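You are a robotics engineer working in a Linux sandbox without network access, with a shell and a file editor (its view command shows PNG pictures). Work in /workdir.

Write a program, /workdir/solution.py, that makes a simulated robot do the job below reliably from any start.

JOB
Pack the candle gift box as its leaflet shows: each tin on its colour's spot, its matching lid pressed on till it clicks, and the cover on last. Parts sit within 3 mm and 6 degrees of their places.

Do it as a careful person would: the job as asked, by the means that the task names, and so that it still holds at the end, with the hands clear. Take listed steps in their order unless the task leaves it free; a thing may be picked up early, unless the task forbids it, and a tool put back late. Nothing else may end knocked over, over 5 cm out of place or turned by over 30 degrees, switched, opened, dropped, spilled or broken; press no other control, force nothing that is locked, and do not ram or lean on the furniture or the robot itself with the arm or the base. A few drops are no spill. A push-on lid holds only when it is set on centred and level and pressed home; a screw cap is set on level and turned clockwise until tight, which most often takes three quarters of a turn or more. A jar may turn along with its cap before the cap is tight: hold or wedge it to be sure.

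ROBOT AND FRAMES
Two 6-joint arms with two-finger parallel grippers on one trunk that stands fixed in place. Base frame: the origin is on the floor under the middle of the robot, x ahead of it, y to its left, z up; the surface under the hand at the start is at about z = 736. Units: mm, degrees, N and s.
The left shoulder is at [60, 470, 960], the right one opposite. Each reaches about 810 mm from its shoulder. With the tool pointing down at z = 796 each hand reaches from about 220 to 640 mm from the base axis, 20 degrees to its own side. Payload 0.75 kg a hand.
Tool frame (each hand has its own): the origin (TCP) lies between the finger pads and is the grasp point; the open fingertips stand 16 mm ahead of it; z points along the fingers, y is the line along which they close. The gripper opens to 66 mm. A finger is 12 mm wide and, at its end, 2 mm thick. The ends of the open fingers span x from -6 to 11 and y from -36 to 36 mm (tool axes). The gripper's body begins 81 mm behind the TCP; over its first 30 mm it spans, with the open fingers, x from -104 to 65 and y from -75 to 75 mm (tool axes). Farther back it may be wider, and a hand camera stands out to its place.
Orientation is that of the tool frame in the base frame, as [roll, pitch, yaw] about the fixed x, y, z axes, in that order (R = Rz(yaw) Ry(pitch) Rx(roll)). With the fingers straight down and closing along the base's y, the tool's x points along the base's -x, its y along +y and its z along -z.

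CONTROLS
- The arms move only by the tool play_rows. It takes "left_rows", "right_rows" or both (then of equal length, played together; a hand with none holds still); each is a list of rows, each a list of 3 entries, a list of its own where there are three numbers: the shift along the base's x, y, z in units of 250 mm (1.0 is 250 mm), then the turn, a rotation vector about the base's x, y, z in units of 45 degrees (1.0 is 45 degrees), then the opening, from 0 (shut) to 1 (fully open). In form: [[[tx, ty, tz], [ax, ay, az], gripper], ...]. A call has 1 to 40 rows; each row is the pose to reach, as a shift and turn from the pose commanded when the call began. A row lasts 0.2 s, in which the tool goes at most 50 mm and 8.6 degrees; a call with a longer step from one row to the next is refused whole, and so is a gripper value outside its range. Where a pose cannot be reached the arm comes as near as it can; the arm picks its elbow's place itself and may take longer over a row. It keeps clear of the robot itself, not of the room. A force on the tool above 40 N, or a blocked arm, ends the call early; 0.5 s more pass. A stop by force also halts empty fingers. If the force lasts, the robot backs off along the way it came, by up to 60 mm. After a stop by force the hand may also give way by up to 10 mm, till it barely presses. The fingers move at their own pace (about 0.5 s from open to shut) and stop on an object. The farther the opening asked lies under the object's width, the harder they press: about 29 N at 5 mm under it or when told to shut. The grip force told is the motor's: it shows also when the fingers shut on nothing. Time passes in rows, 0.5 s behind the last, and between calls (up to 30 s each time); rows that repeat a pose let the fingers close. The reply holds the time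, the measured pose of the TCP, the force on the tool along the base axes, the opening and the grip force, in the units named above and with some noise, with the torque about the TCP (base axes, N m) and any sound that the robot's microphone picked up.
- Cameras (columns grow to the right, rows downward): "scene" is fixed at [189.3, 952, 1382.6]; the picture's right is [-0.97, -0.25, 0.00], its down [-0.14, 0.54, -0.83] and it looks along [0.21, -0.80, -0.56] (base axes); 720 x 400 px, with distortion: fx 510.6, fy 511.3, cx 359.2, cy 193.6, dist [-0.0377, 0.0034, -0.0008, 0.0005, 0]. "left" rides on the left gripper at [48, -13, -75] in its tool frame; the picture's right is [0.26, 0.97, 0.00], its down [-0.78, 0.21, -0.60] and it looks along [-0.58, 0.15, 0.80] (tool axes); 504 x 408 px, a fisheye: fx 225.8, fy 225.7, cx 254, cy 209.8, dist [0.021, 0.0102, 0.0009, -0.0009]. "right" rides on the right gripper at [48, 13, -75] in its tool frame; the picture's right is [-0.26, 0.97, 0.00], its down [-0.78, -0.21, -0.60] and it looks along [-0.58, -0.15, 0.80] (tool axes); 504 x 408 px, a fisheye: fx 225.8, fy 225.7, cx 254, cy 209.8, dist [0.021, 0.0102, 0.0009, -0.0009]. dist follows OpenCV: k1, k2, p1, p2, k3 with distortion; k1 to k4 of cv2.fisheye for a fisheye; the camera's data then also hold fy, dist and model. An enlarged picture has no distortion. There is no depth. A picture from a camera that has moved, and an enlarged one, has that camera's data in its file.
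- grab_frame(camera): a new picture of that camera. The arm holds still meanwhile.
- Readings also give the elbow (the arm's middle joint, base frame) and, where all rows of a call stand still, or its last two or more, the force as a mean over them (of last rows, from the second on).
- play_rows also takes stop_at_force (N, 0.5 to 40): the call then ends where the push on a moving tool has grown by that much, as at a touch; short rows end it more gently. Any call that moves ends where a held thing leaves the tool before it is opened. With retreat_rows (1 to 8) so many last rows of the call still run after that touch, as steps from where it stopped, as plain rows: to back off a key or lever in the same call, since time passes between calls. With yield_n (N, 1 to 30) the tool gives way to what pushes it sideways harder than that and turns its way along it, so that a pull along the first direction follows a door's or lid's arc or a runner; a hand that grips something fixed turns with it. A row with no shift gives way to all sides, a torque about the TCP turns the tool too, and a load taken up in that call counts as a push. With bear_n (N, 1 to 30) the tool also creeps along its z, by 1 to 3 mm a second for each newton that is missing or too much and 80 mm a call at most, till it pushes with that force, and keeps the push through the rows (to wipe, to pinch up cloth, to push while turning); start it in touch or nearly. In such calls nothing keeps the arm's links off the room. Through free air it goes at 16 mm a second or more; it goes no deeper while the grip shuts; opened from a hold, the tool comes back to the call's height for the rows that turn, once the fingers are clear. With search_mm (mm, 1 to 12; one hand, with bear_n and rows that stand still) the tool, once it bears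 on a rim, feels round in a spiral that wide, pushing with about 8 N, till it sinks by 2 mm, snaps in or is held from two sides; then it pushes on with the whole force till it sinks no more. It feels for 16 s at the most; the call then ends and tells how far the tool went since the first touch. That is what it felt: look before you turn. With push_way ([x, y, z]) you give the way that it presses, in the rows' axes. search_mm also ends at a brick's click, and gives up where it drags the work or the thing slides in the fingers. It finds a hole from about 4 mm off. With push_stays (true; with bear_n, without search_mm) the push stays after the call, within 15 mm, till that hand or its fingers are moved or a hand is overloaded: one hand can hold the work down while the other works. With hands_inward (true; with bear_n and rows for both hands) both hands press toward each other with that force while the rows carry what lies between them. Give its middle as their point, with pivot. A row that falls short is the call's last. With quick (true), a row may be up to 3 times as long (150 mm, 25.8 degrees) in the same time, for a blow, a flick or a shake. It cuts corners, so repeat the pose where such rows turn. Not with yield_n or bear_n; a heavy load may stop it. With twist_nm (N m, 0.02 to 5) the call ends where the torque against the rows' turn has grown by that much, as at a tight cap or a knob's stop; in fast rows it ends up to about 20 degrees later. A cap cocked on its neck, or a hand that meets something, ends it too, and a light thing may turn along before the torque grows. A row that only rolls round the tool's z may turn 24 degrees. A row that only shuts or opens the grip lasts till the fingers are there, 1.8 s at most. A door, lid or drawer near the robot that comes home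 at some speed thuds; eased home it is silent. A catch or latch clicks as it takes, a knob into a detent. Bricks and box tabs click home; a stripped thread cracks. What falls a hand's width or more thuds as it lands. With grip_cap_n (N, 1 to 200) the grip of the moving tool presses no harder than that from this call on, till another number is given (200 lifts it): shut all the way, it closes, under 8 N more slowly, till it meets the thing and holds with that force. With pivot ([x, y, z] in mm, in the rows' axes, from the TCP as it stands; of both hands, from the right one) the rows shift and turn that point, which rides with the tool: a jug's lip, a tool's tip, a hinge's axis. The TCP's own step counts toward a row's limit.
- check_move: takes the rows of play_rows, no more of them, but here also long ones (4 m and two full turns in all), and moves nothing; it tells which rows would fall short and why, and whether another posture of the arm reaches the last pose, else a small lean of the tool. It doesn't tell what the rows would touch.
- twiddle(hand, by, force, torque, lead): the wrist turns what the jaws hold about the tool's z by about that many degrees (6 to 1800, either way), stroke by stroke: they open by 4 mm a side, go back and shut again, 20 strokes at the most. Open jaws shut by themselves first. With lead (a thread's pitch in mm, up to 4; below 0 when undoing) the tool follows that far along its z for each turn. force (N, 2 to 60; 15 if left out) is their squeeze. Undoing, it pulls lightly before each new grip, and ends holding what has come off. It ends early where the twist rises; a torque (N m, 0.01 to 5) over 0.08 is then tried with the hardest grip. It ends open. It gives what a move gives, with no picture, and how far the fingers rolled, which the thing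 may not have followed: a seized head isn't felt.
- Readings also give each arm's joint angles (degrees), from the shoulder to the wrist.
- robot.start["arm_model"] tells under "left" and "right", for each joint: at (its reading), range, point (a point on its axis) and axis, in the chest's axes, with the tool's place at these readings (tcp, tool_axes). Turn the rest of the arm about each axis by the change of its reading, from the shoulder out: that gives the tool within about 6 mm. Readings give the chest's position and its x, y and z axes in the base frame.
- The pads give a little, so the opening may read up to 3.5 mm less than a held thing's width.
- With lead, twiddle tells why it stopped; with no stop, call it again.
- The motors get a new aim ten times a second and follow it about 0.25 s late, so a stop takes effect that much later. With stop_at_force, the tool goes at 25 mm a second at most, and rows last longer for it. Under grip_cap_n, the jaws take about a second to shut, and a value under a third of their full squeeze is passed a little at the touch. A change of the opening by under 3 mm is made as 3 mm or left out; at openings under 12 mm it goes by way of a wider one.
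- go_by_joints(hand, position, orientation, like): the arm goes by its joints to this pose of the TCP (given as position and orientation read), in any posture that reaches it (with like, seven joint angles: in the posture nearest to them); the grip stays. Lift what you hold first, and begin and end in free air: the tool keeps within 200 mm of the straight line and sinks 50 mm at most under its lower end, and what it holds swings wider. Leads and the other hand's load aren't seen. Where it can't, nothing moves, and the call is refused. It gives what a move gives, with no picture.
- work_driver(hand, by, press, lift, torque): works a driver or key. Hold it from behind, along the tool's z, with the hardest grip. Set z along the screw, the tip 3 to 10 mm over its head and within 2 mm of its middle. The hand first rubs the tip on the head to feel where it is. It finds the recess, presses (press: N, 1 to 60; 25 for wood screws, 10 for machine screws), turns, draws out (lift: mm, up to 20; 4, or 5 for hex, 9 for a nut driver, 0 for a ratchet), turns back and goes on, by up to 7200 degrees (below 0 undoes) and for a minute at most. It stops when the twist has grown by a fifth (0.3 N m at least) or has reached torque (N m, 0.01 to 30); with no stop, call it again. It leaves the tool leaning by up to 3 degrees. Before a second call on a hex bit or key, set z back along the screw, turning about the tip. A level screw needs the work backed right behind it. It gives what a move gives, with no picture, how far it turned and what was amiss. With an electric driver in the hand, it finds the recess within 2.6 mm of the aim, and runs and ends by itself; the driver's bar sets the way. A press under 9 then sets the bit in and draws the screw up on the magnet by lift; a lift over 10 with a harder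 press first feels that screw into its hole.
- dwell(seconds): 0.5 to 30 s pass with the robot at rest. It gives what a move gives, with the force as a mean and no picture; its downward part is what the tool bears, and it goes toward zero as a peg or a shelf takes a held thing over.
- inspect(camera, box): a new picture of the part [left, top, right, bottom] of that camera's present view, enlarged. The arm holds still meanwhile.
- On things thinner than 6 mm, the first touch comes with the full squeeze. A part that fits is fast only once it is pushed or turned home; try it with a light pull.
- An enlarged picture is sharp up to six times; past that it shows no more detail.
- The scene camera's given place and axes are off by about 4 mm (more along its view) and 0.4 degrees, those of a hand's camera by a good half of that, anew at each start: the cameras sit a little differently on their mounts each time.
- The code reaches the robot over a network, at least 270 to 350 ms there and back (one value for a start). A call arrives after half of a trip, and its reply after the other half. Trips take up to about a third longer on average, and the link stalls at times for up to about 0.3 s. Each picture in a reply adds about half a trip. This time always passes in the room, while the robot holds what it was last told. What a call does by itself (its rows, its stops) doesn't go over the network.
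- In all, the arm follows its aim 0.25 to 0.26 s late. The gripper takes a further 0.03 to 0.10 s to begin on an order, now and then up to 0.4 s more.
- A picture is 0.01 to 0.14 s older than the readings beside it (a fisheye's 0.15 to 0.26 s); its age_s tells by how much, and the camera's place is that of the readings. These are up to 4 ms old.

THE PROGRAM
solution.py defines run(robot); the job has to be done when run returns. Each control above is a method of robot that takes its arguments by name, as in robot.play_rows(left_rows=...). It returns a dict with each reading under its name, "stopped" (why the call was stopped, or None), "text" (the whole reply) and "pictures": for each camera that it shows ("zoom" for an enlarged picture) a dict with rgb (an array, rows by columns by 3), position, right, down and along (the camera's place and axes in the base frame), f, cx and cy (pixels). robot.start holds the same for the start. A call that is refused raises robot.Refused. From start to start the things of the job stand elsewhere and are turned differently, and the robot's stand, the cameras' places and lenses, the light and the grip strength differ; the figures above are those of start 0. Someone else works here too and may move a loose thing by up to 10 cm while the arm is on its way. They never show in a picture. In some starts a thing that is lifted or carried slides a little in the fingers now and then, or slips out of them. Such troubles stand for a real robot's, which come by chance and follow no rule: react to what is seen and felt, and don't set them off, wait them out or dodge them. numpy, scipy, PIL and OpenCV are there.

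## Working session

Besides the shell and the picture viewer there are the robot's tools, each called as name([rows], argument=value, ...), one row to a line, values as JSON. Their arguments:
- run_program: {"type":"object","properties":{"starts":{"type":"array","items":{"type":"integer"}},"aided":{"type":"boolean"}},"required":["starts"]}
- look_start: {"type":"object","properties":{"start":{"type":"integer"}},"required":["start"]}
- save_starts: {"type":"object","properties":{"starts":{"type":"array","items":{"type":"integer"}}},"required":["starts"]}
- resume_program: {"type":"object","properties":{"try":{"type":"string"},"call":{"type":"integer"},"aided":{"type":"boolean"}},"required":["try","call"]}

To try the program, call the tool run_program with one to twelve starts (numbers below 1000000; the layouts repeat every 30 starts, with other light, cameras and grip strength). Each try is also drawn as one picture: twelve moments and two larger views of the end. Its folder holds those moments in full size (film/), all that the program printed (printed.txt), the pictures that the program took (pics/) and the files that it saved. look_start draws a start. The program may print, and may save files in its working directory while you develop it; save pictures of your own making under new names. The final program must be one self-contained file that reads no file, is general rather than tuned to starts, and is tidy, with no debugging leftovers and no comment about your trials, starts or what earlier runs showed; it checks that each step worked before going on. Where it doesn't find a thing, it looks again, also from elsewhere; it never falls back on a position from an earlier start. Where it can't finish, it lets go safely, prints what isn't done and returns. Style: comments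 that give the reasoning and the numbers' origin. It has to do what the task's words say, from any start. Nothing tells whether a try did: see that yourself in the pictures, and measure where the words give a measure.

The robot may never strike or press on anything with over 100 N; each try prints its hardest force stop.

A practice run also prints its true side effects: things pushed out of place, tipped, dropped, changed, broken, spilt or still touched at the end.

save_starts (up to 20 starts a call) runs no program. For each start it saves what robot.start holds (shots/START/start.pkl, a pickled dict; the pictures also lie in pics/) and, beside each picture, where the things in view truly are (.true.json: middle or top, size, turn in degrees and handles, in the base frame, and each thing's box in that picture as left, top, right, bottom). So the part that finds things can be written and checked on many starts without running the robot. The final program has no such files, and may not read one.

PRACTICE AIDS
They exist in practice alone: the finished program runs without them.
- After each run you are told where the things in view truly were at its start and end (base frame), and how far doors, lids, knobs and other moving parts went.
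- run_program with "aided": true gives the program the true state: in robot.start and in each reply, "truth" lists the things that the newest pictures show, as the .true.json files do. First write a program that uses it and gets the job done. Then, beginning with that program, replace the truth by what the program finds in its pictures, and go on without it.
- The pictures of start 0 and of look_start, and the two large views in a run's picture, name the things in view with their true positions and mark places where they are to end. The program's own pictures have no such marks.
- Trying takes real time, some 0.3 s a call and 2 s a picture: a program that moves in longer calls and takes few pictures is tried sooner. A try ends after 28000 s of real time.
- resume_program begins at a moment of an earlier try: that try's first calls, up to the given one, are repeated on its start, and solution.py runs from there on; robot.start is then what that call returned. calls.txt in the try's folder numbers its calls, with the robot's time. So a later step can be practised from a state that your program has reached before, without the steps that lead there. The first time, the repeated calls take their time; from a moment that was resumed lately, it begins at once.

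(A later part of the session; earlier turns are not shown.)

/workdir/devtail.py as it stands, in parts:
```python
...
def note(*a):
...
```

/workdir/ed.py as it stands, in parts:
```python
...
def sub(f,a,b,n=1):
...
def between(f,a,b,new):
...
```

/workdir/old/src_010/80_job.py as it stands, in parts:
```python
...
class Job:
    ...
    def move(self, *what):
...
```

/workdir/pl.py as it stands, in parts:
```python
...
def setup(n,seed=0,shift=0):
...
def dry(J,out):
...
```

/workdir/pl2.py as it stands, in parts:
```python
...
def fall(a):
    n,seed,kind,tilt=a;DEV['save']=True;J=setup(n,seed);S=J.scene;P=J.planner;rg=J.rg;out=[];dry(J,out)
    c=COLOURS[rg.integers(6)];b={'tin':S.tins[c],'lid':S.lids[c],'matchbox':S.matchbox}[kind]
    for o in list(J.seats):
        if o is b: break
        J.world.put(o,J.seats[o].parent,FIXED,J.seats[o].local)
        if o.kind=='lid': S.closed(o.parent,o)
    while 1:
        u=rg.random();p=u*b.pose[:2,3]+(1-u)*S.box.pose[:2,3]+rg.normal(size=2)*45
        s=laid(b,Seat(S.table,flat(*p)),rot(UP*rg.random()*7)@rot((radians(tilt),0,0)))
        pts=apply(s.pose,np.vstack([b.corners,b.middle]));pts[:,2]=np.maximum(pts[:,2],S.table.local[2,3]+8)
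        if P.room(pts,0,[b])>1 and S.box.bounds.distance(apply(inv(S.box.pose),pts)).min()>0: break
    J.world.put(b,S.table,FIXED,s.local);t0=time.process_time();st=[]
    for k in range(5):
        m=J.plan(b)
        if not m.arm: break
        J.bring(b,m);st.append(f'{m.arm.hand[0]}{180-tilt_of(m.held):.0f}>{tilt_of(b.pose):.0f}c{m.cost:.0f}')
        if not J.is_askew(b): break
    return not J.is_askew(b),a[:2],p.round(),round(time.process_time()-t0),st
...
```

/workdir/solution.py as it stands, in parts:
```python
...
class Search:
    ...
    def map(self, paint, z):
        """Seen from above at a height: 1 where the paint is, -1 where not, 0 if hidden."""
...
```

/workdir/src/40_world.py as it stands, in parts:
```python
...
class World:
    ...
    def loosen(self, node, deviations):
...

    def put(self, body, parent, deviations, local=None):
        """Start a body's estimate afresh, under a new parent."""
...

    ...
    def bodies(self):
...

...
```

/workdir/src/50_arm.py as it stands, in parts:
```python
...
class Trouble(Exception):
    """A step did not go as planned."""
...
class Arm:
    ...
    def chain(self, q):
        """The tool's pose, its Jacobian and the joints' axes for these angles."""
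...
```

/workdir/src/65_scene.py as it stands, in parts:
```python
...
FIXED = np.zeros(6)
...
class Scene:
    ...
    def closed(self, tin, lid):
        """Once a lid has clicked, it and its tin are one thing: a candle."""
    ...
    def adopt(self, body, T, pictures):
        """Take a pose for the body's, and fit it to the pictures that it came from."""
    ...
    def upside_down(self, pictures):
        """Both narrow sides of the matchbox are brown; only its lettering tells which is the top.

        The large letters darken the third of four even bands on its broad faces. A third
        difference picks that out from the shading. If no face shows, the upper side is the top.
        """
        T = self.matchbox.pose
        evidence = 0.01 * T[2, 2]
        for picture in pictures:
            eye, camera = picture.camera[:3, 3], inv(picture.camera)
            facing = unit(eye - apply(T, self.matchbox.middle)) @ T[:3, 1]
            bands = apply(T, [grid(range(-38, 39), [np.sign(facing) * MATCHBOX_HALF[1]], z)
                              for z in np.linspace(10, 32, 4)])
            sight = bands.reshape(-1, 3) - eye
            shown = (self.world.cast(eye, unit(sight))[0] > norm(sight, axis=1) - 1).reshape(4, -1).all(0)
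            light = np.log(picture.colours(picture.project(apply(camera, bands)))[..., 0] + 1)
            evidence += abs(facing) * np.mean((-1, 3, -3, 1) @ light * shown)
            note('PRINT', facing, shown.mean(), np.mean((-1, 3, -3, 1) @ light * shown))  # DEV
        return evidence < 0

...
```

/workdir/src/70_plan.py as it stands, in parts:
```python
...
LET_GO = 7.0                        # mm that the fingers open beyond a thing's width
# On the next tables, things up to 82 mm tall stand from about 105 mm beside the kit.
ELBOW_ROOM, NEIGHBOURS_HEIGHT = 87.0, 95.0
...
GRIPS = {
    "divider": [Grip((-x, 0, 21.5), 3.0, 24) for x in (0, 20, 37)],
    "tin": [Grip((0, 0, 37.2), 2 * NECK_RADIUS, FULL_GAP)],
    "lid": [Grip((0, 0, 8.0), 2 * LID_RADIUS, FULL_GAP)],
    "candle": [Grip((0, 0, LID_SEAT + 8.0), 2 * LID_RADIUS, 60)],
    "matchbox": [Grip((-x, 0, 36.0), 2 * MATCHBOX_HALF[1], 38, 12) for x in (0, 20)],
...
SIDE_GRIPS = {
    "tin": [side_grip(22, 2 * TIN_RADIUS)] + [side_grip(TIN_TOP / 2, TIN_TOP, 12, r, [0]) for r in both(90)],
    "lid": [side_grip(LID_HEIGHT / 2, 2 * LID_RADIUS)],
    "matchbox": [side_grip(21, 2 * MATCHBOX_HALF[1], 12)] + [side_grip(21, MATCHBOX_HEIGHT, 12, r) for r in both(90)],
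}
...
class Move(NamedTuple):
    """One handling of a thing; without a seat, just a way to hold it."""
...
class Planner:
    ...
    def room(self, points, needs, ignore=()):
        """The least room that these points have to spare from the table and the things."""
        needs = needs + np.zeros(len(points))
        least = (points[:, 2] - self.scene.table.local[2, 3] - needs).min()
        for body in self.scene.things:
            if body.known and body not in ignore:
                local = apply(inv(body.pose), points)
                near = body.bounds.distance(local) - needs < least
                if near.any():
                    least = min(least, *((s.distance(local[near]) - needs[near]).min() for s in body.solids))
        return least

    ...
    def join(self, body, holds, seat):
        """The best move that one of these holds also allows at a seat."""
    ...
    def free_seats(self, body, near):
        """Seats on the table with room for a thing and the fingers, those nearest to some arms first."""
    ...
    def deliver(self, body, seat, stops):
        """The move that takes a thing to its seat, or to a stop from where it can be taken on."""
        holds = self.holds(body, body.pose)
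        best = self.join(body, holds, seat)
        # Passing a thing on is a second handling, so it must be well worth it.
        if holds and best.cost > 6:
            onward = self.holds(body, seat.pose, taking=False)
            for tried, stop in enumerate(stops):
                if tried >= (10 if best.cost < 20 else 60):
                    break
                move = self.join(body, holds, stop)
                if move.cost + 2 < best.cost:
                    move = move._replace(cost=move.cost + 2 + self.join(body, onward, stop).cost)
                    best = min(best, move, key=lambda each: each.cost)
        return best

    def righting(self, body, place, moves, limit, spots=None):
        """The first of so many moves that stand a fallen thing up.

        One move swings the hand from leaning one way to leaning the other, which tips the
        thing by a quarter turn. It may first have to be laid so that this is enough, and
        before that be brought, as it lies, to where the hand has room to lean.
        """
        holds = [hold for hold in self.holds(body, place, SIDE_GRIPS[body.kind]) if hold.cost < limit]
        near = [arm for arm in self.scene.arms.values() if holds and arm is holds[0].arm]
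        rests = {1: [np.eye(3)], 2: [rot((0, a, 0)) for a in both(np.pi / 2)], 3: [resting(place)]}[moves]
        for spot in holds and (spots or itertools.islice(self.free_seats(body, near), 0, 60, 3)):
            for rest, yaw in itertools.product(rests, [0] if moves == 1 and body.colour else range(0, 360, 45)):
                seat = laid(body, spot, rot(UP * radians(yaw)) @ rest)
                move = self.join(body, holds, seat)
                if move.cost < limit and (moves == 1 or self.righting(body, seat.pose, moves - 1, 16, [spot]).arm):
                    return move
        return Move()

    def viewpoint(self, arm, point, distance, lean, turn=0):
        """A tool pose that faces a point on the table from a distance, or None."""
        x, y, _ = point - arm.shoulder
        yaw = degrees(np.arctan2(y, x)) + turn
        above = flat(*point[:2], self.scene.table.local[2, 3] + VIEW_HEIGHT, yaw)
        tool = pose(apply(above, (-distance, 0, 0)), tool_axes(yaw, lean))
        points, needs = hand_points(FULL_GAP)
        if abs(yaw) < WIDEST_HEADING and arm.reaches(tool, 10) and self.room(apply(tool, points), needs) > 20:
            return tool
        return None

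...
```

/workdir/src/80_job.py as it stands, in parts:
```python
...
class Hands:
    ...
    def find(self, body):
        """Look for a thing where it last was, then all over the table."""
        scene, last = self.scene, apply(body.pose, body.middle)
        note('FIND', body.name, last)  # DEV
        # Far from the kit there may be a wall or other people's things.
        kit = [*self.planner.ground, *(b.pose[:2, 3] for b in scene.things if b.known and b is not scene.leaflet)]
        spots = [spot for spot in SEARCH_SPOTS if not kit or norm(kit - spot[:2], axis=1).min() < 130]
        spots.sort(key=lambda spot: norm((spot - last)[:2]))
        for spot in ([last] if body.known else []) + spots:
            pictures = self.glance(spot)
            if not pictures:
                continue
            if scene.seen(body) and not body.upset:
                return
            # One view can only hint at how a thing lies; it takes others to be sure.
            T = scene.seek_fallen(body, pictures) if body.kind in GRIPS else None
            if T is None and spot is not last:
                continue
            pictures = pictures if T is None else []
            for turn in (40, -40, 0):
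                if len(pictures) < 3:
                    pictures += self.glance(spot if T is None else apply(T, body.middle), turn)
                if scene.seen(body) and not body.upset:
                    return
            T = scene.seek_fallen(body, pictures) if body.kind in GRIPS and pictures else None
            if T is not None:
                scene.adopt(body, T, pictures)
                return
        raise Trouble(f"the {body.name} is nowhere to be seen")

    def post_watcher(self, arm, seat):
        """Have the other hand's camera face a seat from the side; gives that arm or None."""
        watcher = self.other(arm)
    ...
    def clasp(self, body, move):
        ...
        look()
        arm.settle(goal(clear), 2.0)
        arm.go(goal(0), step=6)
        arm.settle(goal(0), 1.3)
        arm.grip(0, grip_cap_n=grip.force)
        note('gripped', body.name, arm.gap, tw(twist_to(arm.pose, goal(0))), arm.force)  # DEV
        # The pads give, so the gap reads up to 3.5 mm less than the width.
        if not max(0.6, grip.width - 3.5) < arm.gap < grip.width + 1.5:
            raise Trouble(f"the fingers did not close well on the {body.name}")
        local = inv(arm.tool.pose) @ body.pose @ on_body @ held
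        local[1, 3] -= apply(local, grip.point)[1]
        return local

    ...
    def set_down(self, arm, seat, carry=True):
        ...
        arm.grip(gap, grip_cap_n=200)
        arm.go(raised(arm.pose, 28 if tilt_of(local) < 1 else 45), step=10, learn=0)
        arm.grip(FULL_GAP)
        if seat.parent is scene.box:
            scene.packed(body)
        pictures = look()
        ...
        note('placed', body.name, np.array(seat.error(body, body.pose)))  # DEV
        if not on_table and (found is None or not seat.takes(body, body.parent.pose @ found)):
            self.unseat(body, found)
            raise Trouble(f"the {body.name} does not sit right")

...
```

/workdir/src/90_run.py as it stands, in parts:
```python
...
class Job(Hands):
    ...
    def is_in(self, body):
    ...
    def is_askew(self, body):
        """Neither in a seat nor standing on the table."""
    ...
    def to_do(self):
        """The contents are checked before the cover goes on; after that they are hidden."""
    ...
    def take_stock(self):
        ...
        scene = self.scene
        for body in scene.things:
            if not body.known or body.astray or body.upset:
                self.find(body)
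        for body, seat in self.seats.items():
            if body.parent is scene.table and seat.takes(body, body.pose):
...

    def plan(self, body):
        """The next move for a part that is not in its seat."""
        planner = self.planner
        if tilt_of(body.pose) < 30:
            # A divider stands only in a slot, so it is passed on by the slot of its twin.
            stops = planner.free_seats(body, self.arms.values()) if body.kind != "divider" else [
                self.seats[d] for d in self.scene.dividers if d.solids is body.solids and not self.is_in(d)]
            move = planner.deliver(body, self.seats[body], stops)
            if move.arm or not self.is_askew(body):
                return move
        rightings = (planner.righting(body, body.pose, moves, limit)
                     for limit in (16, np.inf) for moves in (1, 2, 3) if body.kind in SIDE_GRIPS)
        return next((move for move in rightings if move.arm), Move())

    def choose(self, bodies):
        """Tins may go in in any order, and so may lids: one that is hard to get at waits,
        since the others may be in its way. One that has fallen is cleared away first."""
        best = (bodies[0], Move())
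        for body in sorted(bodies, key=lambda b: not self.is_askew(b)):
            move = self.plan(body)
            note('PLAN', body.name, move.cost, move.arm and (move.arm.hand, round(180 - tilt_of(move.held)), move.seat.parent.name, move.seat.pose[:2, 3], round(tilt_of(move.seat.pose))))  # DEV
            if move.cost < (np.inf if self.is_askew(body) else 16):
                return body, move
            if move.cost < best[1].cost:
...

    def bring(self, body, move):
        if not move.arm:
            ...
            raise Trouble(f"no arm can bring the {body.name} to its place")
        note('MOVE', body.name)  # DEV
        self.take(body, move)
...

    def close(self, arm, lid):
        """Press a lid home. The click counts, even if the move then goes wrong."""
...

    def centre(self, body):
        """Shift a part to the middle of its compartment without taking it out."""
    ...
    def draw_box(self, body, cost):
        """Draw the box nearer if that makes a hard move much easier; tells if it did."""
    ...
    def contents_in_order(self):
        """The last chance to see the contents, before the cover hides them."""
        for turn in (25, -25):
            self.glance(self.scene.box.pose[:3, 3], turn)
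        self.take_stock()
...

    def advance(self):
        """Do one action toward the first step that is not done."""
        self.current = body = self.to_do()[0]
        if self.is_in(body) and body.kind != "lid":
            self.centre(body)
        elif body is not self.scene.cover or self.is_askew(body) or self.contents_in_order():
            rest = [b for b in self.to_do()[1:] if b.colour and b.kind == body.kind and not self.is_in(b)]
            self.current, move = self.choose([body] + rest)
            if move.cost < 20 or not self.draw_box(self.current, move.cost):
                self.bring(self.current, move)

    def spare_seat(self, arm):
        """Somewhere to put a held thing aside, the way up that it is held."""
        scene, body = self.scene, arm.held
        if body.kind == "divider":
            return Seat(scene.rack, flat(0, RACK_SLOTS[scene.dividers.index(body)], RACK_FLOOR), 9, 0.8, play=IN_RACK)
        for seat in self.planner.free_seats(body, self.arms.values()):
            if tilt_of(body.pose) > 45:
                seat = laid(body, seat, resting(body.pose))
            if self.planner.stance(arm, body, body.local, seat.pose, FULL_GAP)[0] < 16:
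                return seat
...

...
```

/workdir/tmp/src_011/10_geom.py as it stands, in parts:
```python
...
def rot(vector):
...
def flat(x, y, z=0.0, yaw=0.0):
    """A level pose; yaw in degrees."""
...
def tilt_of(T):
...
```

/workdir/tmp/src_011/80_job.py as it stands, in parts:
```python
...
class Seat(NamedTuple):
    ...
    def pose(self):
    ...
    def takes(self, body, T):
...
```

View /workdir/tmp/v.png

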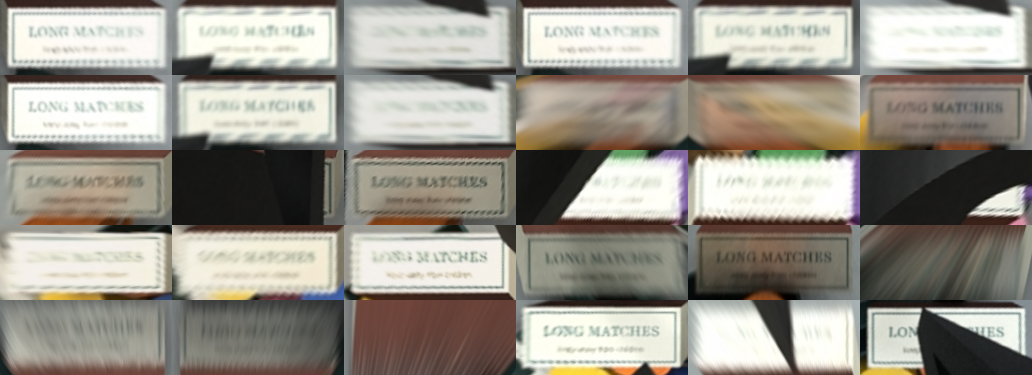

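```bash
cd /workdir && python - <<'E'
from ed import *
sub('65_scene.py','evidence = 0.01 * T[2, 2]','evidence = 0.03 * T[2, 2]')
sub('80_job.py','''        if not on_table and (found is None or not seat.takes(body, body.parent.pose @ found)):
''','''        if on_table:    # unless it stands on its foot, it may have toppled or rolled
            body.upset = found is None or tilt_of(local) > 1
        elif found is None or not seat.takes(body, body.parent.pose @ found):
''')
sub('80_job.py','''            raise Trouble(f"the fingers did not close well''','''            body.upset = body.parent is scene.table and body.kind in GRIPS
            raise Trouble(f"the fingers did not close well''')
sub('80_job.py','''                scene.adopt(body, T, pictures)
                return
''','''                scene.adopt(body, T, pictures)
                return
            if body.parent is scene.box:    # it was seen to go in, and it lies nowhere near: it is hidden
                body.astray = False
                return
''')
sub('90_run.py','''        for body in scene.things:
            if not body.known or body.astray or body.upset:
                self.find(body)
''','''        # What has fallen comes first, as it may hide other things; a fallen cover can hide them all.
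        for body in sorted(scene.things, key=lambda b: not b.upset):
            if not body.known or body.upset or body.astray and not self.is_askew(scene.cover):
                self.find(body)
''')
sub('90_run.py','''        for turn in (25, -25):
''','''        for body in self.scene.things:
            if body.parent is self.scene.box:
                self.world.loosen(body, 0.5 * body.play)
        for turn in (25, -25):
''')
sub('90_run.py','''        if self.is_in(body) and body.kind != "lid":
            self.centre(body)
        elif body is not self.scene.cover or self.is_askew(body) or self.contents_in_order():
''','''        if self.is_askew(self.scene.cover):
            self.clear_away(self.scene.cover)
        elif self.is_in(body) and body.kind != "lid":
            self.centre(body)
        elif body is not self.scene.cover or self.contents_in_order():
''')
sub('90_run.py','''    def close(self, arm, lid):''','''    def clear_away(self, body):
        """Stand a thing on the table, so that what it fell on can be checked."""
        planner, self.current = self.planner, body
        holds, seats = planner.holds(body, body.pose), planner.free_seats(body, self.arms.values())
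        moves = [planner.join(body, holds, seat) for seat in itertools.islice(seats, 30)]
        self.bring(body, min(moves, key=lambda move: move.cost, default=Move()))

    def close(self, arm, lid):''')
sub('90_run.py','if self.is_askew(body) else 16)','if self.is_askew(body) else 10)')
E
grep "MOVE\|TROUBLE\|CENTRE\|ADOPT\|BLOCKED" runs/019_start33/notes.txt | awk '{n=substr($1,2)+0} n>800' | head -30 | cut -c1-150
cat > tmp/d.py <<'E'
import sys;sys.path.insert(0,'/workdir')
from pl import *
def f(n):
    DEV['save']=True;J=setup(n%20,n);S=J.scene;rg=J.rg;out=[];dry(J,out);b=S.cover
    for o in list(J.seats)[:-1]:
        J.world.put(o,J.seats[o].parent,FIXED,J.seats[o].local)
        if o.kind=='lid': S.closed(o.parent,o)
    b.local=S.box.local@flat(-rg.uniform(20,120),rg.normal()*20,30,rg.normal()*15)@pose(matrix=rot((0,-.22,0)));t0=time.process_time()
    try: J.advance()
    except Trouble as e: out.append(str(e))
    return n,out,b.pose[:2,3].round(),round(time.process_time()-t0)
with mp.Pool(2) as P: print(P.map(f,range(20)))
E
python tmp/d.py
```

```text
[830 1684s] TROUBLE staged
[836 1706s] ADOPT matchbox (118, 0.92) [490.5 105.56 46.73] 0.24
[838 1722s] CENTRE orange tin 2.34
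[850 1745s] BLOCKED
[862 1771s] BLOCKED
[865 1777s] TROUBLE something is in the left hand's way
[886 1832s] ADOPT matchbox (47, 0.93) [424.17 30.93 7.29] 17.84
[889 1858s] MOVE orange tin
[917 1913s] TROUBLE the orange tin does not sit right
[924 1938s] ADOPT matchbox None [475.12 155.79 60.06] 89.79
[933 1972s] ADOPT orange tin (34, 0.97) [480.83 99.53 4.1 ] 1.72
[933 1972s] MOVE matchbox
[955 2021s] MOVE matchbox
[957 2028s] TROUBLE the matchbox is not where it was
[957 2028s] MOVE matchbox
[961 2038s] TROUBLE the matchbox is not where it was
[964 2046s] MOVE matchbox
[981 2082s] MOVE matchbox
[999 2122s] MOVE matchbox
[1047 2219s] TROUBLE staged
[1053 2245s] ADOPT cover (232, 0.89) [531.54 210.86 23.34] 12.52
[1091 2332s] TROUBLE the blue tin is nowhere to be seen
[1127 2409s] TROUBLE the blue tin is nowhere to be seen
[1163 2486s] TROUBLE the blue tin is nowhere to be seen
[1199 2562s] TROUBLE the blue tin is nowhere to be seen
[1235 2638s] TROUBLE the blue tin is nowhere to be seen
[1271 2715s] TROUBLE the blue tin is nowhere to be seen
[1307 2793s] TROUBLE the blue tin is nowhere to be seen
[1343 2869s] TROUBLE the blue tin is nowhere to be seen
[1379 2948s] TROUBLE the blue tin is nowhere to be seen
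[(0, ['coc:l0'], array([340.,   0.]), 0), (1, ['coc:l0'], array([290., -30.]), 0), (2, ['coc:l0'], array([280., 120.]), 0), (3, ['coc:l20'], array([350., -90.]), 0), (4, ['coc:l10'], array([290., -30.]), 0), (5, ['coc:l0'], array([330.,  60.]), 0), (6, ['coc:l20'], array([340., -70.]), 0), (7, ['coc:l0'], array([310.,   0.]), 0), (8, ['coc:l10'], array([330., -60.]), 0), (9, ['coc:l27'], array([ 290., -130.]), 0), (10, ['coc:l0'], array([320.,   0.]), 0), (11, ['coc:l0'], array([360.,  30.]), 0), (12, ['coc:l0'], array([280., 100.]), 1), (13, ['coc:l20'], array([360., -80.]), 0), (14, ['coc:l0'], array([300.,   0.]), 0), (15, ['coc:l10'], array([320., -60.]), 0), (16, ['coc:l10'], array([310., -70.]), 0), (17, ['no arm can bring the cover to its place'], array([530.,  92.]), 0), (18, ['coc:l0'], array([310.,  40.]), 0), (19, ['coc:l0'], array([300.,   0.]), 0)]
```

```bash
cd /workdir && python - <<'E'
from ed import *
between('90_run.py','    def plan(self, body):','    def bring(self','''    def plan(self, body):
        """The next move toward its seat for a part that is about upright."""
        if tilt_of(body.pose) > UPRIGHT:
            return Move()
        stops = self.planner.free_seats(body, self.arms.values())
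        if body.kind == "divider":  # it stands only in a slot, so it is passed on by the slot of its twin
            stops = [self.seats[d] for d in self.scene.dividers if d.solids is body.solids and not self.is_in(d)]
        return self.planner.deliver(body, self.seats[body], stops)

    def choose(self, bodies):
        """Tins may go in in any order, and so may lids: one that is hard to get at waits,
        since the others may be in its way."""
        best = (bodies[0], Move())
        for body in bodies:
            move = self.plan(body)
            note('PLAN', body.name, move.cost, move.arm and (move.arm.hand, round(180 - tilt_of(move.held)), move.seat.parent.name, move.seat.pose[:2, 3], round(tilt_of(move.seat.pose))))  # DEV
            if move.cost < EASY:
                return body, move
            if move.cost < best[1].cost:
                best = (body, move)
        return best

''')
between('90_run.py','    def clear_away(self, body):','    def close(self','')
between('90_run.py','    def advance(self):','    def spare_seat(self','''    def advance(self):
        """Do one action toward the first step that is not done."""
        # What has fallen is first stood on the table, so that what it fell on can be checked.
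        for body in filter(self.is_askew, self.to_do()):
            self.current, move = body, self.planner.clearing(body)
            if move.arm:
                self.bring(body, move)
                return
        self.current = body = self.to_do()[0]
        if self.is_in(body) and body.kind != "lid":
            self.centre(body)
        elif body is not self.scene.cover or self.contents_in_order():
            rest = [b for b in self.to_do()[1:] if b.colour and b.kind == body.kind and not self.is_in(b)]
            self.current, move = self.choose([body] + rest)
            if move.cost < HARD or not self.draw_box(self.current, move.cost):
                self.bring(self.current, move)

''')
sub('90_run.py',"note('MOVE', body.name)","note('MOVE', body.name, move.cost, move.seat.parent.name, round(tilt_of(move.seat.pose)))")
sub('90_run.py','FULL_GAP)[0] < 16','FULL_GAP)[0] < FAIR')
sub('70_plan.py','moves - 1, 16, [spot]','moves - 1, FAIR, [spot]')
sub('70_plan.py','10 if best.cost < 20 else 60','10 if best.cost < HARD else 60')
sub('70_plan.py','''    def viewpoint(self''','''    def clearing(self, body):
        """The move that stands a fallen thing on the table, or is the first step to that."""
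        holds = self.holds(body, body.pose) if tilt_of(body.pose) < UPRIGHT else []
        seats = itertools.islice(self.free_seats(body, self.scene.arms.values()), 30)
        plain = sorted((self.join(body, holds, seat) for seat in seats), key=lambda move: move.cost)
        rightings = (self.righting(body, body.pose, moves, limit)
                     for limit in (FAIR, np.inf) for moves in (1, 2, 3) if body.kind in SIDE_GRIPS)
        return next((move for move in itertools.chain(plain, rightings) if move.arm), Move())

    def viewpoint(self''')
sub('70_plan.py','''# On the next tables''','''UPRIGHT = 30                        # degrees of tilt up to which a thing is still taken from above
# Costs of moves. With an upright hand in the open a move costs about 2, with a lean of 45 degrees 10.
EASY, FAIR, HARD = 10, 16, 20
# On the next tables''')
E
python pl2.py tin 90 20; python pl2.py matchbox 90 10; python pl2.py matchbox 180 6; python build.py exp_fall.py
```

```text
['tin', '90', '20'] ok 0 steps [20] tmax 0 ['', '', '', '', '', '', '', ''] fails [((0, 0), array([602.,  -1.]), 0, []), ((1, 1), array([ 543., -190.]), 0, []), ((2, 2), array([ 464., -216.]), 0, []), ((3, 3), array([494., -78.]), 0, []), ((4, 4), array([348.,  84.]), 0, []), ((5, 5), array([596., -18.]), 0, []), ((6, 6), array([ 512., -129.]), 0, []), ((7, 7), array([ 555., -137.]), 0, [])]
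['matchbox', '90', '10'] ok 0 steps [10] tmax 0 ['', '', '', '', '', '', '', ''] fails [((0, 0), array([391., 195.]), 0, []), ((1, 1), array([347., 133.]), 0, []), ((2, 2), array([338., 162.]), 0, []), ((3, 3), array([375., 236.]), 0, []), ((4, 4), array([301., 259.]), 0, []), ((5, 5), array([330., 253.]), 0, []), ((6, 6), array([369., 228.]), 0, []), ((7, 7), array([370., 239.]), 0, [])]
['matchbox', '180', '6'] ok 0 steps [6] tmax 0 ['', '', '', '', '', ''] fails [((0, 0), array([391., 195.]), 0, []), ((1, 1), array([347., 133.]), 0, []), ((2, 2), array([338., 162.]), 0, []), ((3, 3), array([375., 236.]), 0, []), ((4, 4), array([392., 295.]), 0, []), ((5, 5), array([330., 253.]), 0, [])]
```

```bash
cd /workdir && sed -i 's/m=J.plan(b)/m=P.clearing(b)/' pl2.py; python pl2.py tin 90 20; python pl2.py matchbox 90 10; python pl2.py matchbox 180 6
```

```text
['tin', '90', '20'] ok 15 steps [ 5  5 10] tmax 227 ['r55>0c31', 'r90>90c1 r45>0c10', 'r90>90c0 r40>0c10', 'r45>0c10', 'r90>90c1 r45>0c10', '', 'r90>90c3 r40>0c11', 'r130>90c11 l55>0c16'] fails [((5, 5), array([596., -18.]), 1, []), ((8, 8), array([ 540., -113.]), 227, []), ((11, 11), array([602.,   7.]), 1, []), ((13, 13), array([ 717., -127.]), 1, []), ((15, 15), array([584.,  59.]), 2, [])]
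    matchbox intr 0 cost 16 head -47
    matchbox intr 5 cost 16 head 45
    matchbox intr 2 cost 12 head -4
    matchbox intr 0 cost 16 head -9
['matchbox', '90', '10'] ok 10 steps [ 0  0 10] tmax 5 ['l90>90c11 l30>0c12', 'l90>90c16 l30>0c12', 'l90>90c11 l45>0c16', 'l90>90c12 l30>0c12', 'l90>90c12 l50>0c12', 'l90>90c10 l45>0c10', 'l90>90c11 l30>0c12', 'l90>90c12 l45>0c10'] fails []
    matchbox intr 5 cost 16 head 45
['matchbox', '180', '6'] ok 5 steps [1 0 5] tmax 2 ['l130>90c10 l30>0c12', 'l145>90c12 l45>0c10', 'l135>90c11 l45>0c16', 'l130>90c10 l30>0c12', '', 'l130>90c10 l45>0c10'] fails [((4, 4), array([392., 295.]), 1, [])]
```

run_program(starts=[30,33,36,41,43,46], aided=true)

```text
start 30: the program ran to its end; ended at 2916 s after 765 calls; force stops 0; side effects: none; picture: runs/020_start30/film.png
truly, at the start (base frame, mm): teal gift box middle [539.0, 181.0, 750.0], turned -95.0 degrees; long divider middle [421.0, 411.0, 753.0], turned -88.0 degrees; short divider middle [385.0, 410.0, 753.0], turned -88.0 degrees; short divider middle [349.0, 408.0, 753.0], turned -88.0 degrees; purple candle tin middle [611.0, -94.0, 755.0], turned -132.0 degrees; pink candle tin middle [437.0, -169.0, 755.0], turned -105.0 degrees; yellow candle tin middle [617.0, -186.0, 755.0], turned -102.0 degrees; green candle tin middle [514.0, -87.0, 755.0], turned -93.0 degrees; blue candle tin middle [572.0, -10.0, 755.0], turned -75.0 degrees; orange candle tin middle [523.0, -174.0, 755.0], turned -47.0 degrees; long matchbox middle [369.0, 190.0, 755.0], turned -94.0 degrees; teal box cover middle [564.0, 423.0, 762.0], turned -92.0 degrees; purple tin lid middle [356.0, -8.0, 741.0], turned -87.0 degrees; pink tin lid middle [431.0, -72.0,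 741.0], turned -94.0 degrees; yellow tin lid middle [359.0, -168.0, 741.0], turned -85.0 degrees; green tin lid middle [383.0, 85.0, 741.0], turned -95.0 degrees
truly, at the end (base frame, mm): teal gift box middle [536.0, 181.0, 750.0], turned -94.0 degrees; long divider middle [538.0, 194.0, 751.0], turned -94.0 degrees; short divider middle [536.0, 165.0, 751.0], turned -4.0 degrees; short divider middle [540.0, 224.0, 751.0], turned -4.0 degrees; purple candle tin middle [611.0, -94.0, 755.0], turned -132.0 degrees; pink candle tin middle [437.0, -169.0, 755.0], turned -105.0 degrees; yellow candle tin middle [564.0, 135.0, 758.0], turned -54.0 degrees; green candle tin middle [512.0, 257.0, 758.0], turned -84.0 degrees; blue candle tin middle [508.0, 196.0, 758.0], turned -79.0 degrees; orange candle tin middle [503.0, 136.0, 758.0], turned -21.0 degrees; long matchbox middle [369.0, 190.0, 755.0], turned -94.0 degrees; teal box cover middle [564.0, 423.0, 762.0], turned -92.0 degrees; purple tin lid middle [356.0, -8.0, 741.0], turned -87.0 degrees; pink tin lid middle [431.0, -72.0, 741.0], turned -94.0 degrees; yellow tin lid middle [359.0, -168.0, 741.0], turned -85.0 degrees; green tin lid middle [383.0, 85.0, 741.0], turned -95.0 degrees
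Setback: the green tin is not where it was
Setback: staged
Setback: the yellow tin is nowhere to be seen
Setback: the yellow tin is nowhere to be seen
Setback: the yellow tin is nowhere to be seen
Setback: the yellow tin is nowhere to be seen
Setback: the yellow tin is nowhere to be seen
Setback: the yellow tin is nowhere to be seen
Setback: the yellow tin is nowhere to be seen
Setback: the yellow tin is nowhere to be seen
Setback: the yellow tin is nowhere to be seen
Setback: the yellow tin is nowhere to be seen
Not done: yellow tin, pink tin, purple tin, orange lid, blue lid, green lid, yellow lid, pink lid, purple lid, matchbox, cover
{'yellow tin': []}
TRUE 15 [('pink tin', (384.1, 0)), ('yellow lid', (364.2, 0)), ('purple tin', (349.0, 0))] tilt 0
{'BLOCKED': 0, 'CENTRE': 0, 'FIND': 11, 'REFIT': 2, 'DRAW': 0}

start 33: the program ran to its end; ended at 1996 s after 929 calls; force stops 0; side effects: none; picture: runs/020_start33/film.png
truly, at the start (base frame, mm): teal gift box middle [522.0, 144.0, 759.0], turned -100.0 degrees; long divider middle [479.0, 384.0, 761.0], turned -96.0 degrees; short divider middle [443.0, 387.0, 761.0], turned -96.0 degrees; short divider middle [407.0, 391.0, 761.0], turned -96.0 degrees; purple candle tin middle [614.0, -130.0, 763.0], turned -136.0 degrees; pink candle tin middle [438.0, -197.0, 763.0], turned -119.0 degrees; yellow candle tin middle [683.0, -220.0, 763.0], turned -92.0 degrees; green candle tin middle [530.0, -122.0, 763.0], turned -85.0 degrees; blue candle tin middle [533.0, -41.0, 763.0], turned -69.0 degrees; orange candle tin middle [522.0, -205.0, 763.0], turned -51.0 degrees; long matchbox middle [382.0, 212.0, 763.0], turned -78.0 degrees; teal box cover middle [593.0, 391.0, 771.0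], turned -95.0 degrees; purple tin lid middle [378.0, -15.0, 749.0], turned -86.0 degrees; pink tin lid middle [441.0, -120.0, 749.0], turned -98.0 degrees; yellow tin lid middle [343.0, -194.0, 749.0], turned -88.0 degrees; green tin lid middle [391.0, 67.0, 749.0], turned -103.0 degrees
truly, at the end (base frame, mm): teal gift box middle [521.0, 144.0, 759.0], turned -100.0 degrees; short divider middle [518.0, 128.0, 759.0], turned -10.0 degrees; short divider middle [529.0, 187.0, 759.0], turned -10.0 degrees; purple candle tin middle [563.0, 212.0, 766.0], turned -93.0 degrees; pink candle tin middle [553.0, 152.0, 766.0], turned -99.0 degrees; yellow candle tin middle [542.0, 93.0, 766.0], turned -50.0 degrees; green candle tin middle [506.0, 222.0, 766.0], turned -81.0 degrees; blue candle tin middle [494.0, 162.0, 766.0], turned -20.0 degrees; orange candle tin middle [482.0, 103.0, 766.0], turned -144.0 degrees; long matchbox middle [504.0, 55.0, 766.0], turned 170.0 degrees; teal box cover middle [543.0, 198.0, 803.0], turned -98.0 degrees; purple tin lid middle [563.0, 212.0, 783.0], turned -80.0 degrees; pink tin lid middle [553.0, 152.0, 783.0], turned -46.0 degrees; yellow tin lid middle [542.0, 93.0, 783.0], turned -37.0 degrees; green tin lid middle [506.0, 222.0, 783.0], turned -97.0 degrees; blue tin lid middle [494.0, 162.0, 783.0], turned -98.0 degrees
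Setback: staged
Setback: staged
Setback: the left arm has no clear way to [380. 229. 809.]
Setback: staged
The job was broken off: ValueError('zero-size array to reduction operation maximum which has no identity')
Not done: cover
{'orange tin': [(181, 85, 90), (211, 91, 90), (229, 0, 0), (250, 0, 0)], 'matchbox': [(803, 90, 90), (833, 90, 90), (865, 90, 90), (885, 0, 0)], 'cover': []}
TRUE 15 [('cover', (60.7, 15)), ('green lid', (2.2, 0)), ('green tin', (1.9, 0))] tilt 15
{'BLOCKED': 0, 'CENTRE': 0, 'FIND': 11, 'REFIT': 5, 'DRAW': 0}

start 36: the program ran to its end; ended at 2644 s after 1021 calls; force stops 0; side effects: none; picture: runs/020_start36/film.png
truly, at the start (base frame, mm): teal gift box middle [501.0, 179.0, 761.0], turned -93.0 degrees; long divider middle [457.0, 413.0, 764.0], turned -85.0 degrees; short divider middle [421.0, 410.0, 764.0], turned -85.0 degrees; short divider middle [386.0, 407.0, 764.0], turned -85.0 degrees; purple candle tin middle [624.0, -78.0, 765.0], turned -131.0 degrees; pink candle tin middle [453.0, -150.0, 765.0], turned -111.0 degrees; yellow candle tin middle [719.0, -163.0, 765.0], turned -134.0 degrees; green candle tin middle [540.0, -76.0, 765.0], turned -80.0 degrees; blue candle tin middle [537.0, 4.0, 765.0], turned -69.0 degrees; orange candle tin middle [538.0, -160.0, 765.0], turned -46.0 degrees; long matchbox middle [384.0, 224.0, 766.0], turned -100.0 degrees; teal box cover middle [566.0, 438.0, 773.0], turned -91.0 degrees; purple tin lid middle [369.0, 13.0, 752.0], turned -70.0 degrees; pink tin lid middle [456.0, -69.0, 752.0], turned -98.0 degrees; yellow tin lid middle [350.0, -161.0, 752.0], turned -96.0 degrees; green tin lid middle [385.0, 94.0, 752.0], turned -90.0 degrees
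truly, at the end (base frame, mm): teal gift box middle [502.0, 180.0, 761.0], turned -93.0 degrees; long divider middle [503.0, 193.0, 762.0], turned -93.0 degrees; short divider middle [502.0, 163.0, 762.0], turned -3.0 degrees; short divider middle [505.0, 223.0, 762.0], turned -3.0 degrees; purple candle tin middle [536.0, 252.0, 768.0], turned -107.0 degrees; pink candle tin middle [533.0, 192.0, 768.0], turned -57.0 degrees; yellow candle tin middle [530.0, 131.0, 768.0], turned -139.0 degrees; green candle tin middle [476.0, 255.0, 768.0], turned -41.0 degrees; blue candle tin middle [473.0, 195.0, 768.0], turned -57.0 degrees; orange candle tin middle [469.0, 134.0, 768.0], turned -3.0 degrees; long matchbox middle [400.0, 120.0, 755.0], turned -104.0 degrees; teal box cover middle [566.0, 438.0, 773.0], turned -91.0 degrees; purple tin lid middle [536.0, 252.0, 785.0], turned -57.0 degrees; pink tin lid middle [533.0, 192.0, 785.0], turned -78.0 degrees; yellow tin lid middle [530.0, 131.0, 785.0], turned -51.0 degrees; green tin lid middle [476.0, 255.0, 785.0], turned -122.0 degrees
Setback: the orange tin is not where it was
Setback: staged
Setback: staged
Setback: no arm can bring the matchbox to its place
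Setback: no arm can bring the matchbox to its place
Setback: the matchbox is nowhere to be seen
Setback: the matchbox is nowhere to be seen
Setback: no arm can bring the matchbox to its place
Setback: no arm can bring the matchbox to its place
Setback: no arm can bring the matchbox to its place
Setback: no arm can bring the matchbox to its place
Setback: no arm can bring the matchbox to its place
Setback: the matchbox is nowhere to be seen
Setback: no arm can bring the matchbox to its place
Setback: no arm can bring the matchbox to its place
Not done: matchbox, cover
{'green tin': [(235, 0, 0)], 'matchbox': [(728, 67, 90), (747, 67, 90), (863, 67, 90), (881, 68, 90), (899, 68, 90), (917, 68, 90), (935, 68, 90), (1002, 68, 90), (1020, 68, 90)]}
TRUE 15 [('cover', (266.3, 0)), ('matchbox', (103.0, 90)), ('green tin', (1.2, 0))] tilt 90
{'BLOCKED': 0, 'CENTRE': 0, 'FIND': 18, 'REFIT': 1, 'DRAW': 0}

start 41: the program ran to its end; ended at 910 s after 432 calls; force stops 0; side effects: none; picture: runs/020_start41/film.png
truly, at the start (base frame, mm): teal gift box middle [552.0, 144.0, 750.0], turned -87.0 degrees; long divider middle [487.0, 384.0, 752.0], turned -96.0 degrees; short divider middle [451.0, 387.0, 752.0], turned -96.0 degrees; short divider middle [415.0, 391.0, 752.0], turned -96.0 degrees; purple candle tin middle [619.0, -134.0, 754.0], turned -142.0 degrees; pink candle tin middle [436.0, -198.0, 754.0], turned -118.0 degrees; yellow candle tin middle [724.0, -182.0, 754.0], turned -77.0 degrees; green candle tin middle [528.0, -123.0, 754.0], turned -84.0 degrees; blue candle tin middle [536.0, -39.0, 754.0], turned -67.0 degrees; orange candle tin middle [520.0, -206.0, 754.0], turned -50.0 degrees; long matchbox middle [391.0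, 165.0, 754.0], turned -68.0 degrees; teal box cover middle [591.0, 388.0, 762.0], turned -95.0 degrees; purple tin lid middle [365.0, -29.0, 740.0], turned -103.0 degrees; pink tin lid middle [450.0, -114.0, 740.0], turned -102.0 degrees; yellow tin lid middle [334.0, -193.0, 740.0], turned -93.0 degrees; green tin lid middle [411.0, 51.0, 740.0], turned -79.0 degrees
truly, at the end (base frame, mm): teal gift box middle [552.0, 145.0, 750.0], turned -87.0 degrees; long divider middle [551.0, 159.0, 750.0], turned -87.0 degrees; short divider middle [553.0, 129.0, 750.0], turned 3.0 degrees; short divider middle [549.0, 189.0, 750.0], turned 3.0 degrees; purple candle tin middle [578.0, 220.0, 757.0], turned -111.0 degrees; pink candle tin middle [581.0, 161.0, 757.0], turned -87.0 degrees; yellow candle tin middle [586.0, 104.0, 769.0], turned -35.0 degrees; green candle tin middle [517.0, 217.0, 757.0], turned -53.0 degrees; blue candle tin middle [522.0, 157.0, 757.0], turned -53.0 degrees; orange candle tin middle [524.0, 97.0, 757.0], turned -48.0 degrees; long matchbox middle [391.0, 165.0, 754.0], turned -68.0 degrees; teal box cover middle [591.0, 388.0, 762.0], turned -95.0 degrees; purple tin lid middle [365.0, -29.0, 740.0], turned -103.0 degrees; pink tin lid middle [450.0, -114.0, 740.0], turned -102.0 degrees; yellow tin lid middle [334.0, -193.0, 740.0], turned -93.0 degrees; green tin lid middle [411.0, 51.0, 740.0], turned -79.0 degrees
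Setback: the orange tin is not where it was
Setback: staged
Setback: no arm can bring the yellow tin to its place
Setback: no arm can bring the yellow tin to its place
Setback: no arm can bring the yellow tin to its place
Setback: no arm can bring the yellow tin to its place
Setback: no arm can bring the yellow tin to its place
Setback: no arm can bring the yellow tin to its place
Setback: no arm can bring the yellow tin to its place
Setback: no arm can bring the yellow tin to its place
Not done: yellow tin, orange lid, blue lid, green lid, yellow lid, pink lid, purple lid, matchbox, cover
{'yellow tin': [(418, 47, 45), (420, 47, 45), (422, 47, 45), (424, 47, 45), (426, 47, 45), (428, 47, 45), (430, 47, 45), (432, 47, 45)]}
TRUE 15 [('yellow lid', (386.7, 0)), ('purple lid', (329.9, 0)), ('pink lid', (305.8, 0))] tilt 45
{'BLOCKED': 0, 'CENTRE': 0, 'FIND': 10, 'REFIT': 2, 'DRAW': 0}

start 43: the program ran to its end; ended at 1567 s after 782 calls; force stops 0; side effects: none; picture: runs/020_start43/film.png
truly, at the start (base frame, mm): teal gift box middle [553.0, 140.0, 762.0], turned -101.0 degrees; long divider middle [474.0, 364.0, 764.0], turned -98.0 degrees; short divider middle [439.0, 369.0, 764.0], turned -98.0 degrees; short divider middle [403.0, 374.0, 764.0], turned -98.0 degrees; purple candle tin middle [613.0, -142.0, 766.0], turned -136.0 degrees; pink candle tin middle [434.0, -209.0, 766.0], turned -128.0 degrees; yellow candle tin middle [702.0, -212.0, 766.0], turned -100.0 degrees; green candle tin middle [533.0, -134.0, 766.0], turned -90.0 degrees; blue candle tin middle [558.0, -33.0, 766.0], turned -77.0 degrees; orange candle tin middle [520.0, -214.0, 766.0], turned -67.0 degrees; long matchbox middle [417.0, 162.0, 766.0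], turned -104.0 degrees; teal box cover middle [598.0, 376.0, 774.0], turned -96.0 degrees; purple tin lid middle [367.0, -40.0, 752.0], turned -101.0 degrees; pink tin lid middle [448.0, -115.0, 752.0], turned -93.0 degrees; yellow tin lid middle [348.0, -206.0, 752.0], turned -99.0 degrees; green tin lid middle [382.0, 46.0, 752.0], turned -118.0 degrees
truly, at the end (base frame, mm): teal gift box middle [555.0, 140.0, 762.0], turned -101.0 degrees; long divider middle [558.0, 153.0, 762.0], turned -101.0 degrees; short divider middle [553.0, 123.0, 762.0], turned -11.0 degrees; short divider middle [564.0, 183.0, 762.0], turned -11.0 degrees; purple candle tin middle [599.0, 207.0, 769.0], turned -98.0 degrees; pink candle tin middle [586.0, 149.0, 769.0], turned -94.0 degrees; yellow candle tin middle [574.0, 89.0, 769.0], turned -61.0 degrees; green candle tin middle [540.0, 220.0, 769.0], turned -67.0 degrees; blue candle tin middle [529.0, 159.0, 769.0], turned -74.0 degrees; orange candle tin middle [516.0, 100.0, 769.0], turned -29.0 degrees; long matchbox middle [507.0, 15.0, 755.0], turned -15.0 degrees; teal box cover middle [598.0, 376.0, 774.0], turned -96.0 degrees; purple tin lid middle [599.0, 207.0, 786.0], turned -82.0 degrees; pink tin lid middle [586.0, 149.0, 786.0], turned -70.0 degrees; yellow tin lid middle [574.0, 89.0, 786.0], turned -66.0 degrees; green tin lid middle [540.0, 220.0, 786.0], turned -115.0 degrees
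Setback: staged
Setback: staged
Setback: no arm can bring the matchbox to its place
Setback: no arm can bring the matchbox to its place
Setback: no arm can bring the matchbox to its place
Setback: no arm can bring the matchbox to its place
Setback: no arm can bring the matchbox to its place
Setback: no arm can bring the matchbox to its place
Setback: no arm can bring the matchbox to its place
Setback: no arm can bring the matchbox to its place
Setback: no arm can bring the matchbox to its place
Not done: matchbox, cover
{'blue tin': [(144, 1, 0), (226, 0, 0)], 'matchbox': [(765, 91, 90), (768, 91, 90), (770, 91, 90), (772, 91, 90), (774, 91, 90), (776, 90, 90), (778, 90, 90), (780, 90, 90), (782, 90, 90)]}
TRUE 16 [('cover', (240.4, 0)), ('matchbox', (49.1, 90)), ('pink lid', (2.2, 0))] tilt 90
{'BLOCKED': 0, 'CENTRE': 0, 'FIND': 15, 'REFIT': 0, 'DRAW': 0}

start 46: the program ran to its end; ended at 1638 s after 578 calls; force stops 0; side effects: none; picture: runs/020_start46/film.png
truly, at the start (base frame, mm): teal gift box middle [460.0, 185.0, 759.0], turned -91.0 degrees; long divider middle [346.0, 403.0, 761.0], turned -88.0 degrees; short divider middle [310.0, 402.0, 761.0], turned -88.0 degrees; short divider middle [274.0, 401.0, 761.0], turned -88.0 degrees; purple candle tin middle [585.0, -71.0, 763.0], turned -128.0 degrees; pink candle tin middle [417.0, -171.0, 763.0], turned -110.0 degrees; yellow candle tin middle [690.0, -138.0, 763.0], turned -81.0 degrees; green candle tin middle [503.0, -70.0, 763.0], turned -81.0 degrees; blue candle tin middle [527.0, 17.0, 763.0], turned -72.0 degrees; orange candle tin middle [579.0, -157.0, 763.0], turned -52.0 degrees; long matchbox middle [324.0, 195.0, 763.0], turned -98.0 degrees; teal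 box cover middle [480.0, 434.0, 771.0], turned -86.0 degrees; purple tin lid middle [327.0, -1.0, 749.0], turned -83.0 degrees; pink tin lid middle [431.0, -77.0, 749.0], turned -93.0 degrees; yellow tin lid middle [331.0, -175.0, 749.0], turned -74.0 degrees; green tin lid middle [332.0, 81.0, 749.0], turned -74.0 degrees
truly, at the end (base frame, mm): teal gift box middle [602.0, 313.0, 800.0], turned -88.0 degrees; long divider middle [601.0, 327.0, 800.0], turned -88.0 degrees; short divider middle [602.0, 296.0, 800.0], turned 2.0 degrees; short divider middle [600.0, 357.0, 800.0], turned 2.0 degrees; purple candle tin middle [585.0, -71.0, 763.0], turned -128.0 degrees; pink candle tin middle [431.0, -193.0, 763.0], turned -106.0 degrees; yellow candle tin middle [690.0, -138.0, 763.0], turned -81.0 degrees; green candle tin middle [503.0, -70.0, 763.0], turned -81.0 degrees; blue candle tin middle [571.0, 333.0, 784.0], turned -154.0 degrees; orange candle tin middle [577.0, 269.0, 780.0], turned -11.0 degrees; long matchbox middle [342.0, 172.0, 763.0], turned -83.0 degrees; teal box cover middle [485.0, 528.0, 771.0], turned -60.0 degrees; purple tin lid middle [303.0, -2.0, 749.0], turned -72.0 degrees; pink tin lid middle [431.0, -77.0, 749.0], turned -93.0 degrees; yellow tin lid middle [330.0, -177.0, 749.0], turned -72.0 degrees; green tin lid middle [319.0, 100.0, 749.0], turned -73.0 degrees
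Setback: staged
Setback: the fingers did not close well on the blue tin
Setback: the fingers did not close well on the blue tin
Setback: the fingers did not close well on the blue tin
Setback: the fingers did not close well on the blue tin
Setback: something is in the left hand's way
Setback: something is in the left hand's way
Setback: something is in the left hand's way
Setback: the box is nowhere to be seen
Setback: the box is nowhere to be seen
Setback: the box is nowhere to be seen
Setback: the box is nowhere to be seen
Setback: the box is nowhere to be seen
Setback: the box is nowhere to be seen
Setback: the box is nowhere to be seen
Setback: the box is nowhere to be seen
Not done: blue tin, green tin, yellow tin, pink tin, purple tin, orange lid, blue lid, green lid, yellow lid, pink lid, purple lid, matchbox, cover
{'blue tin': [(171, 89, 90), (192, 90, 90), (210, 89, 90), (229, 90, 90), (248, 89, 90)]}
TRUE 17 [('pink tin', (557.9, 0)), ('yellow lid', (539.1, 0)), ('purple lid', (509.8, 0))] tilt 88
{'BLOCKED': 0, 'CENTRE': 0, 'FIND': 20, 'REFIT': 14, 'DRAW': 0}
```

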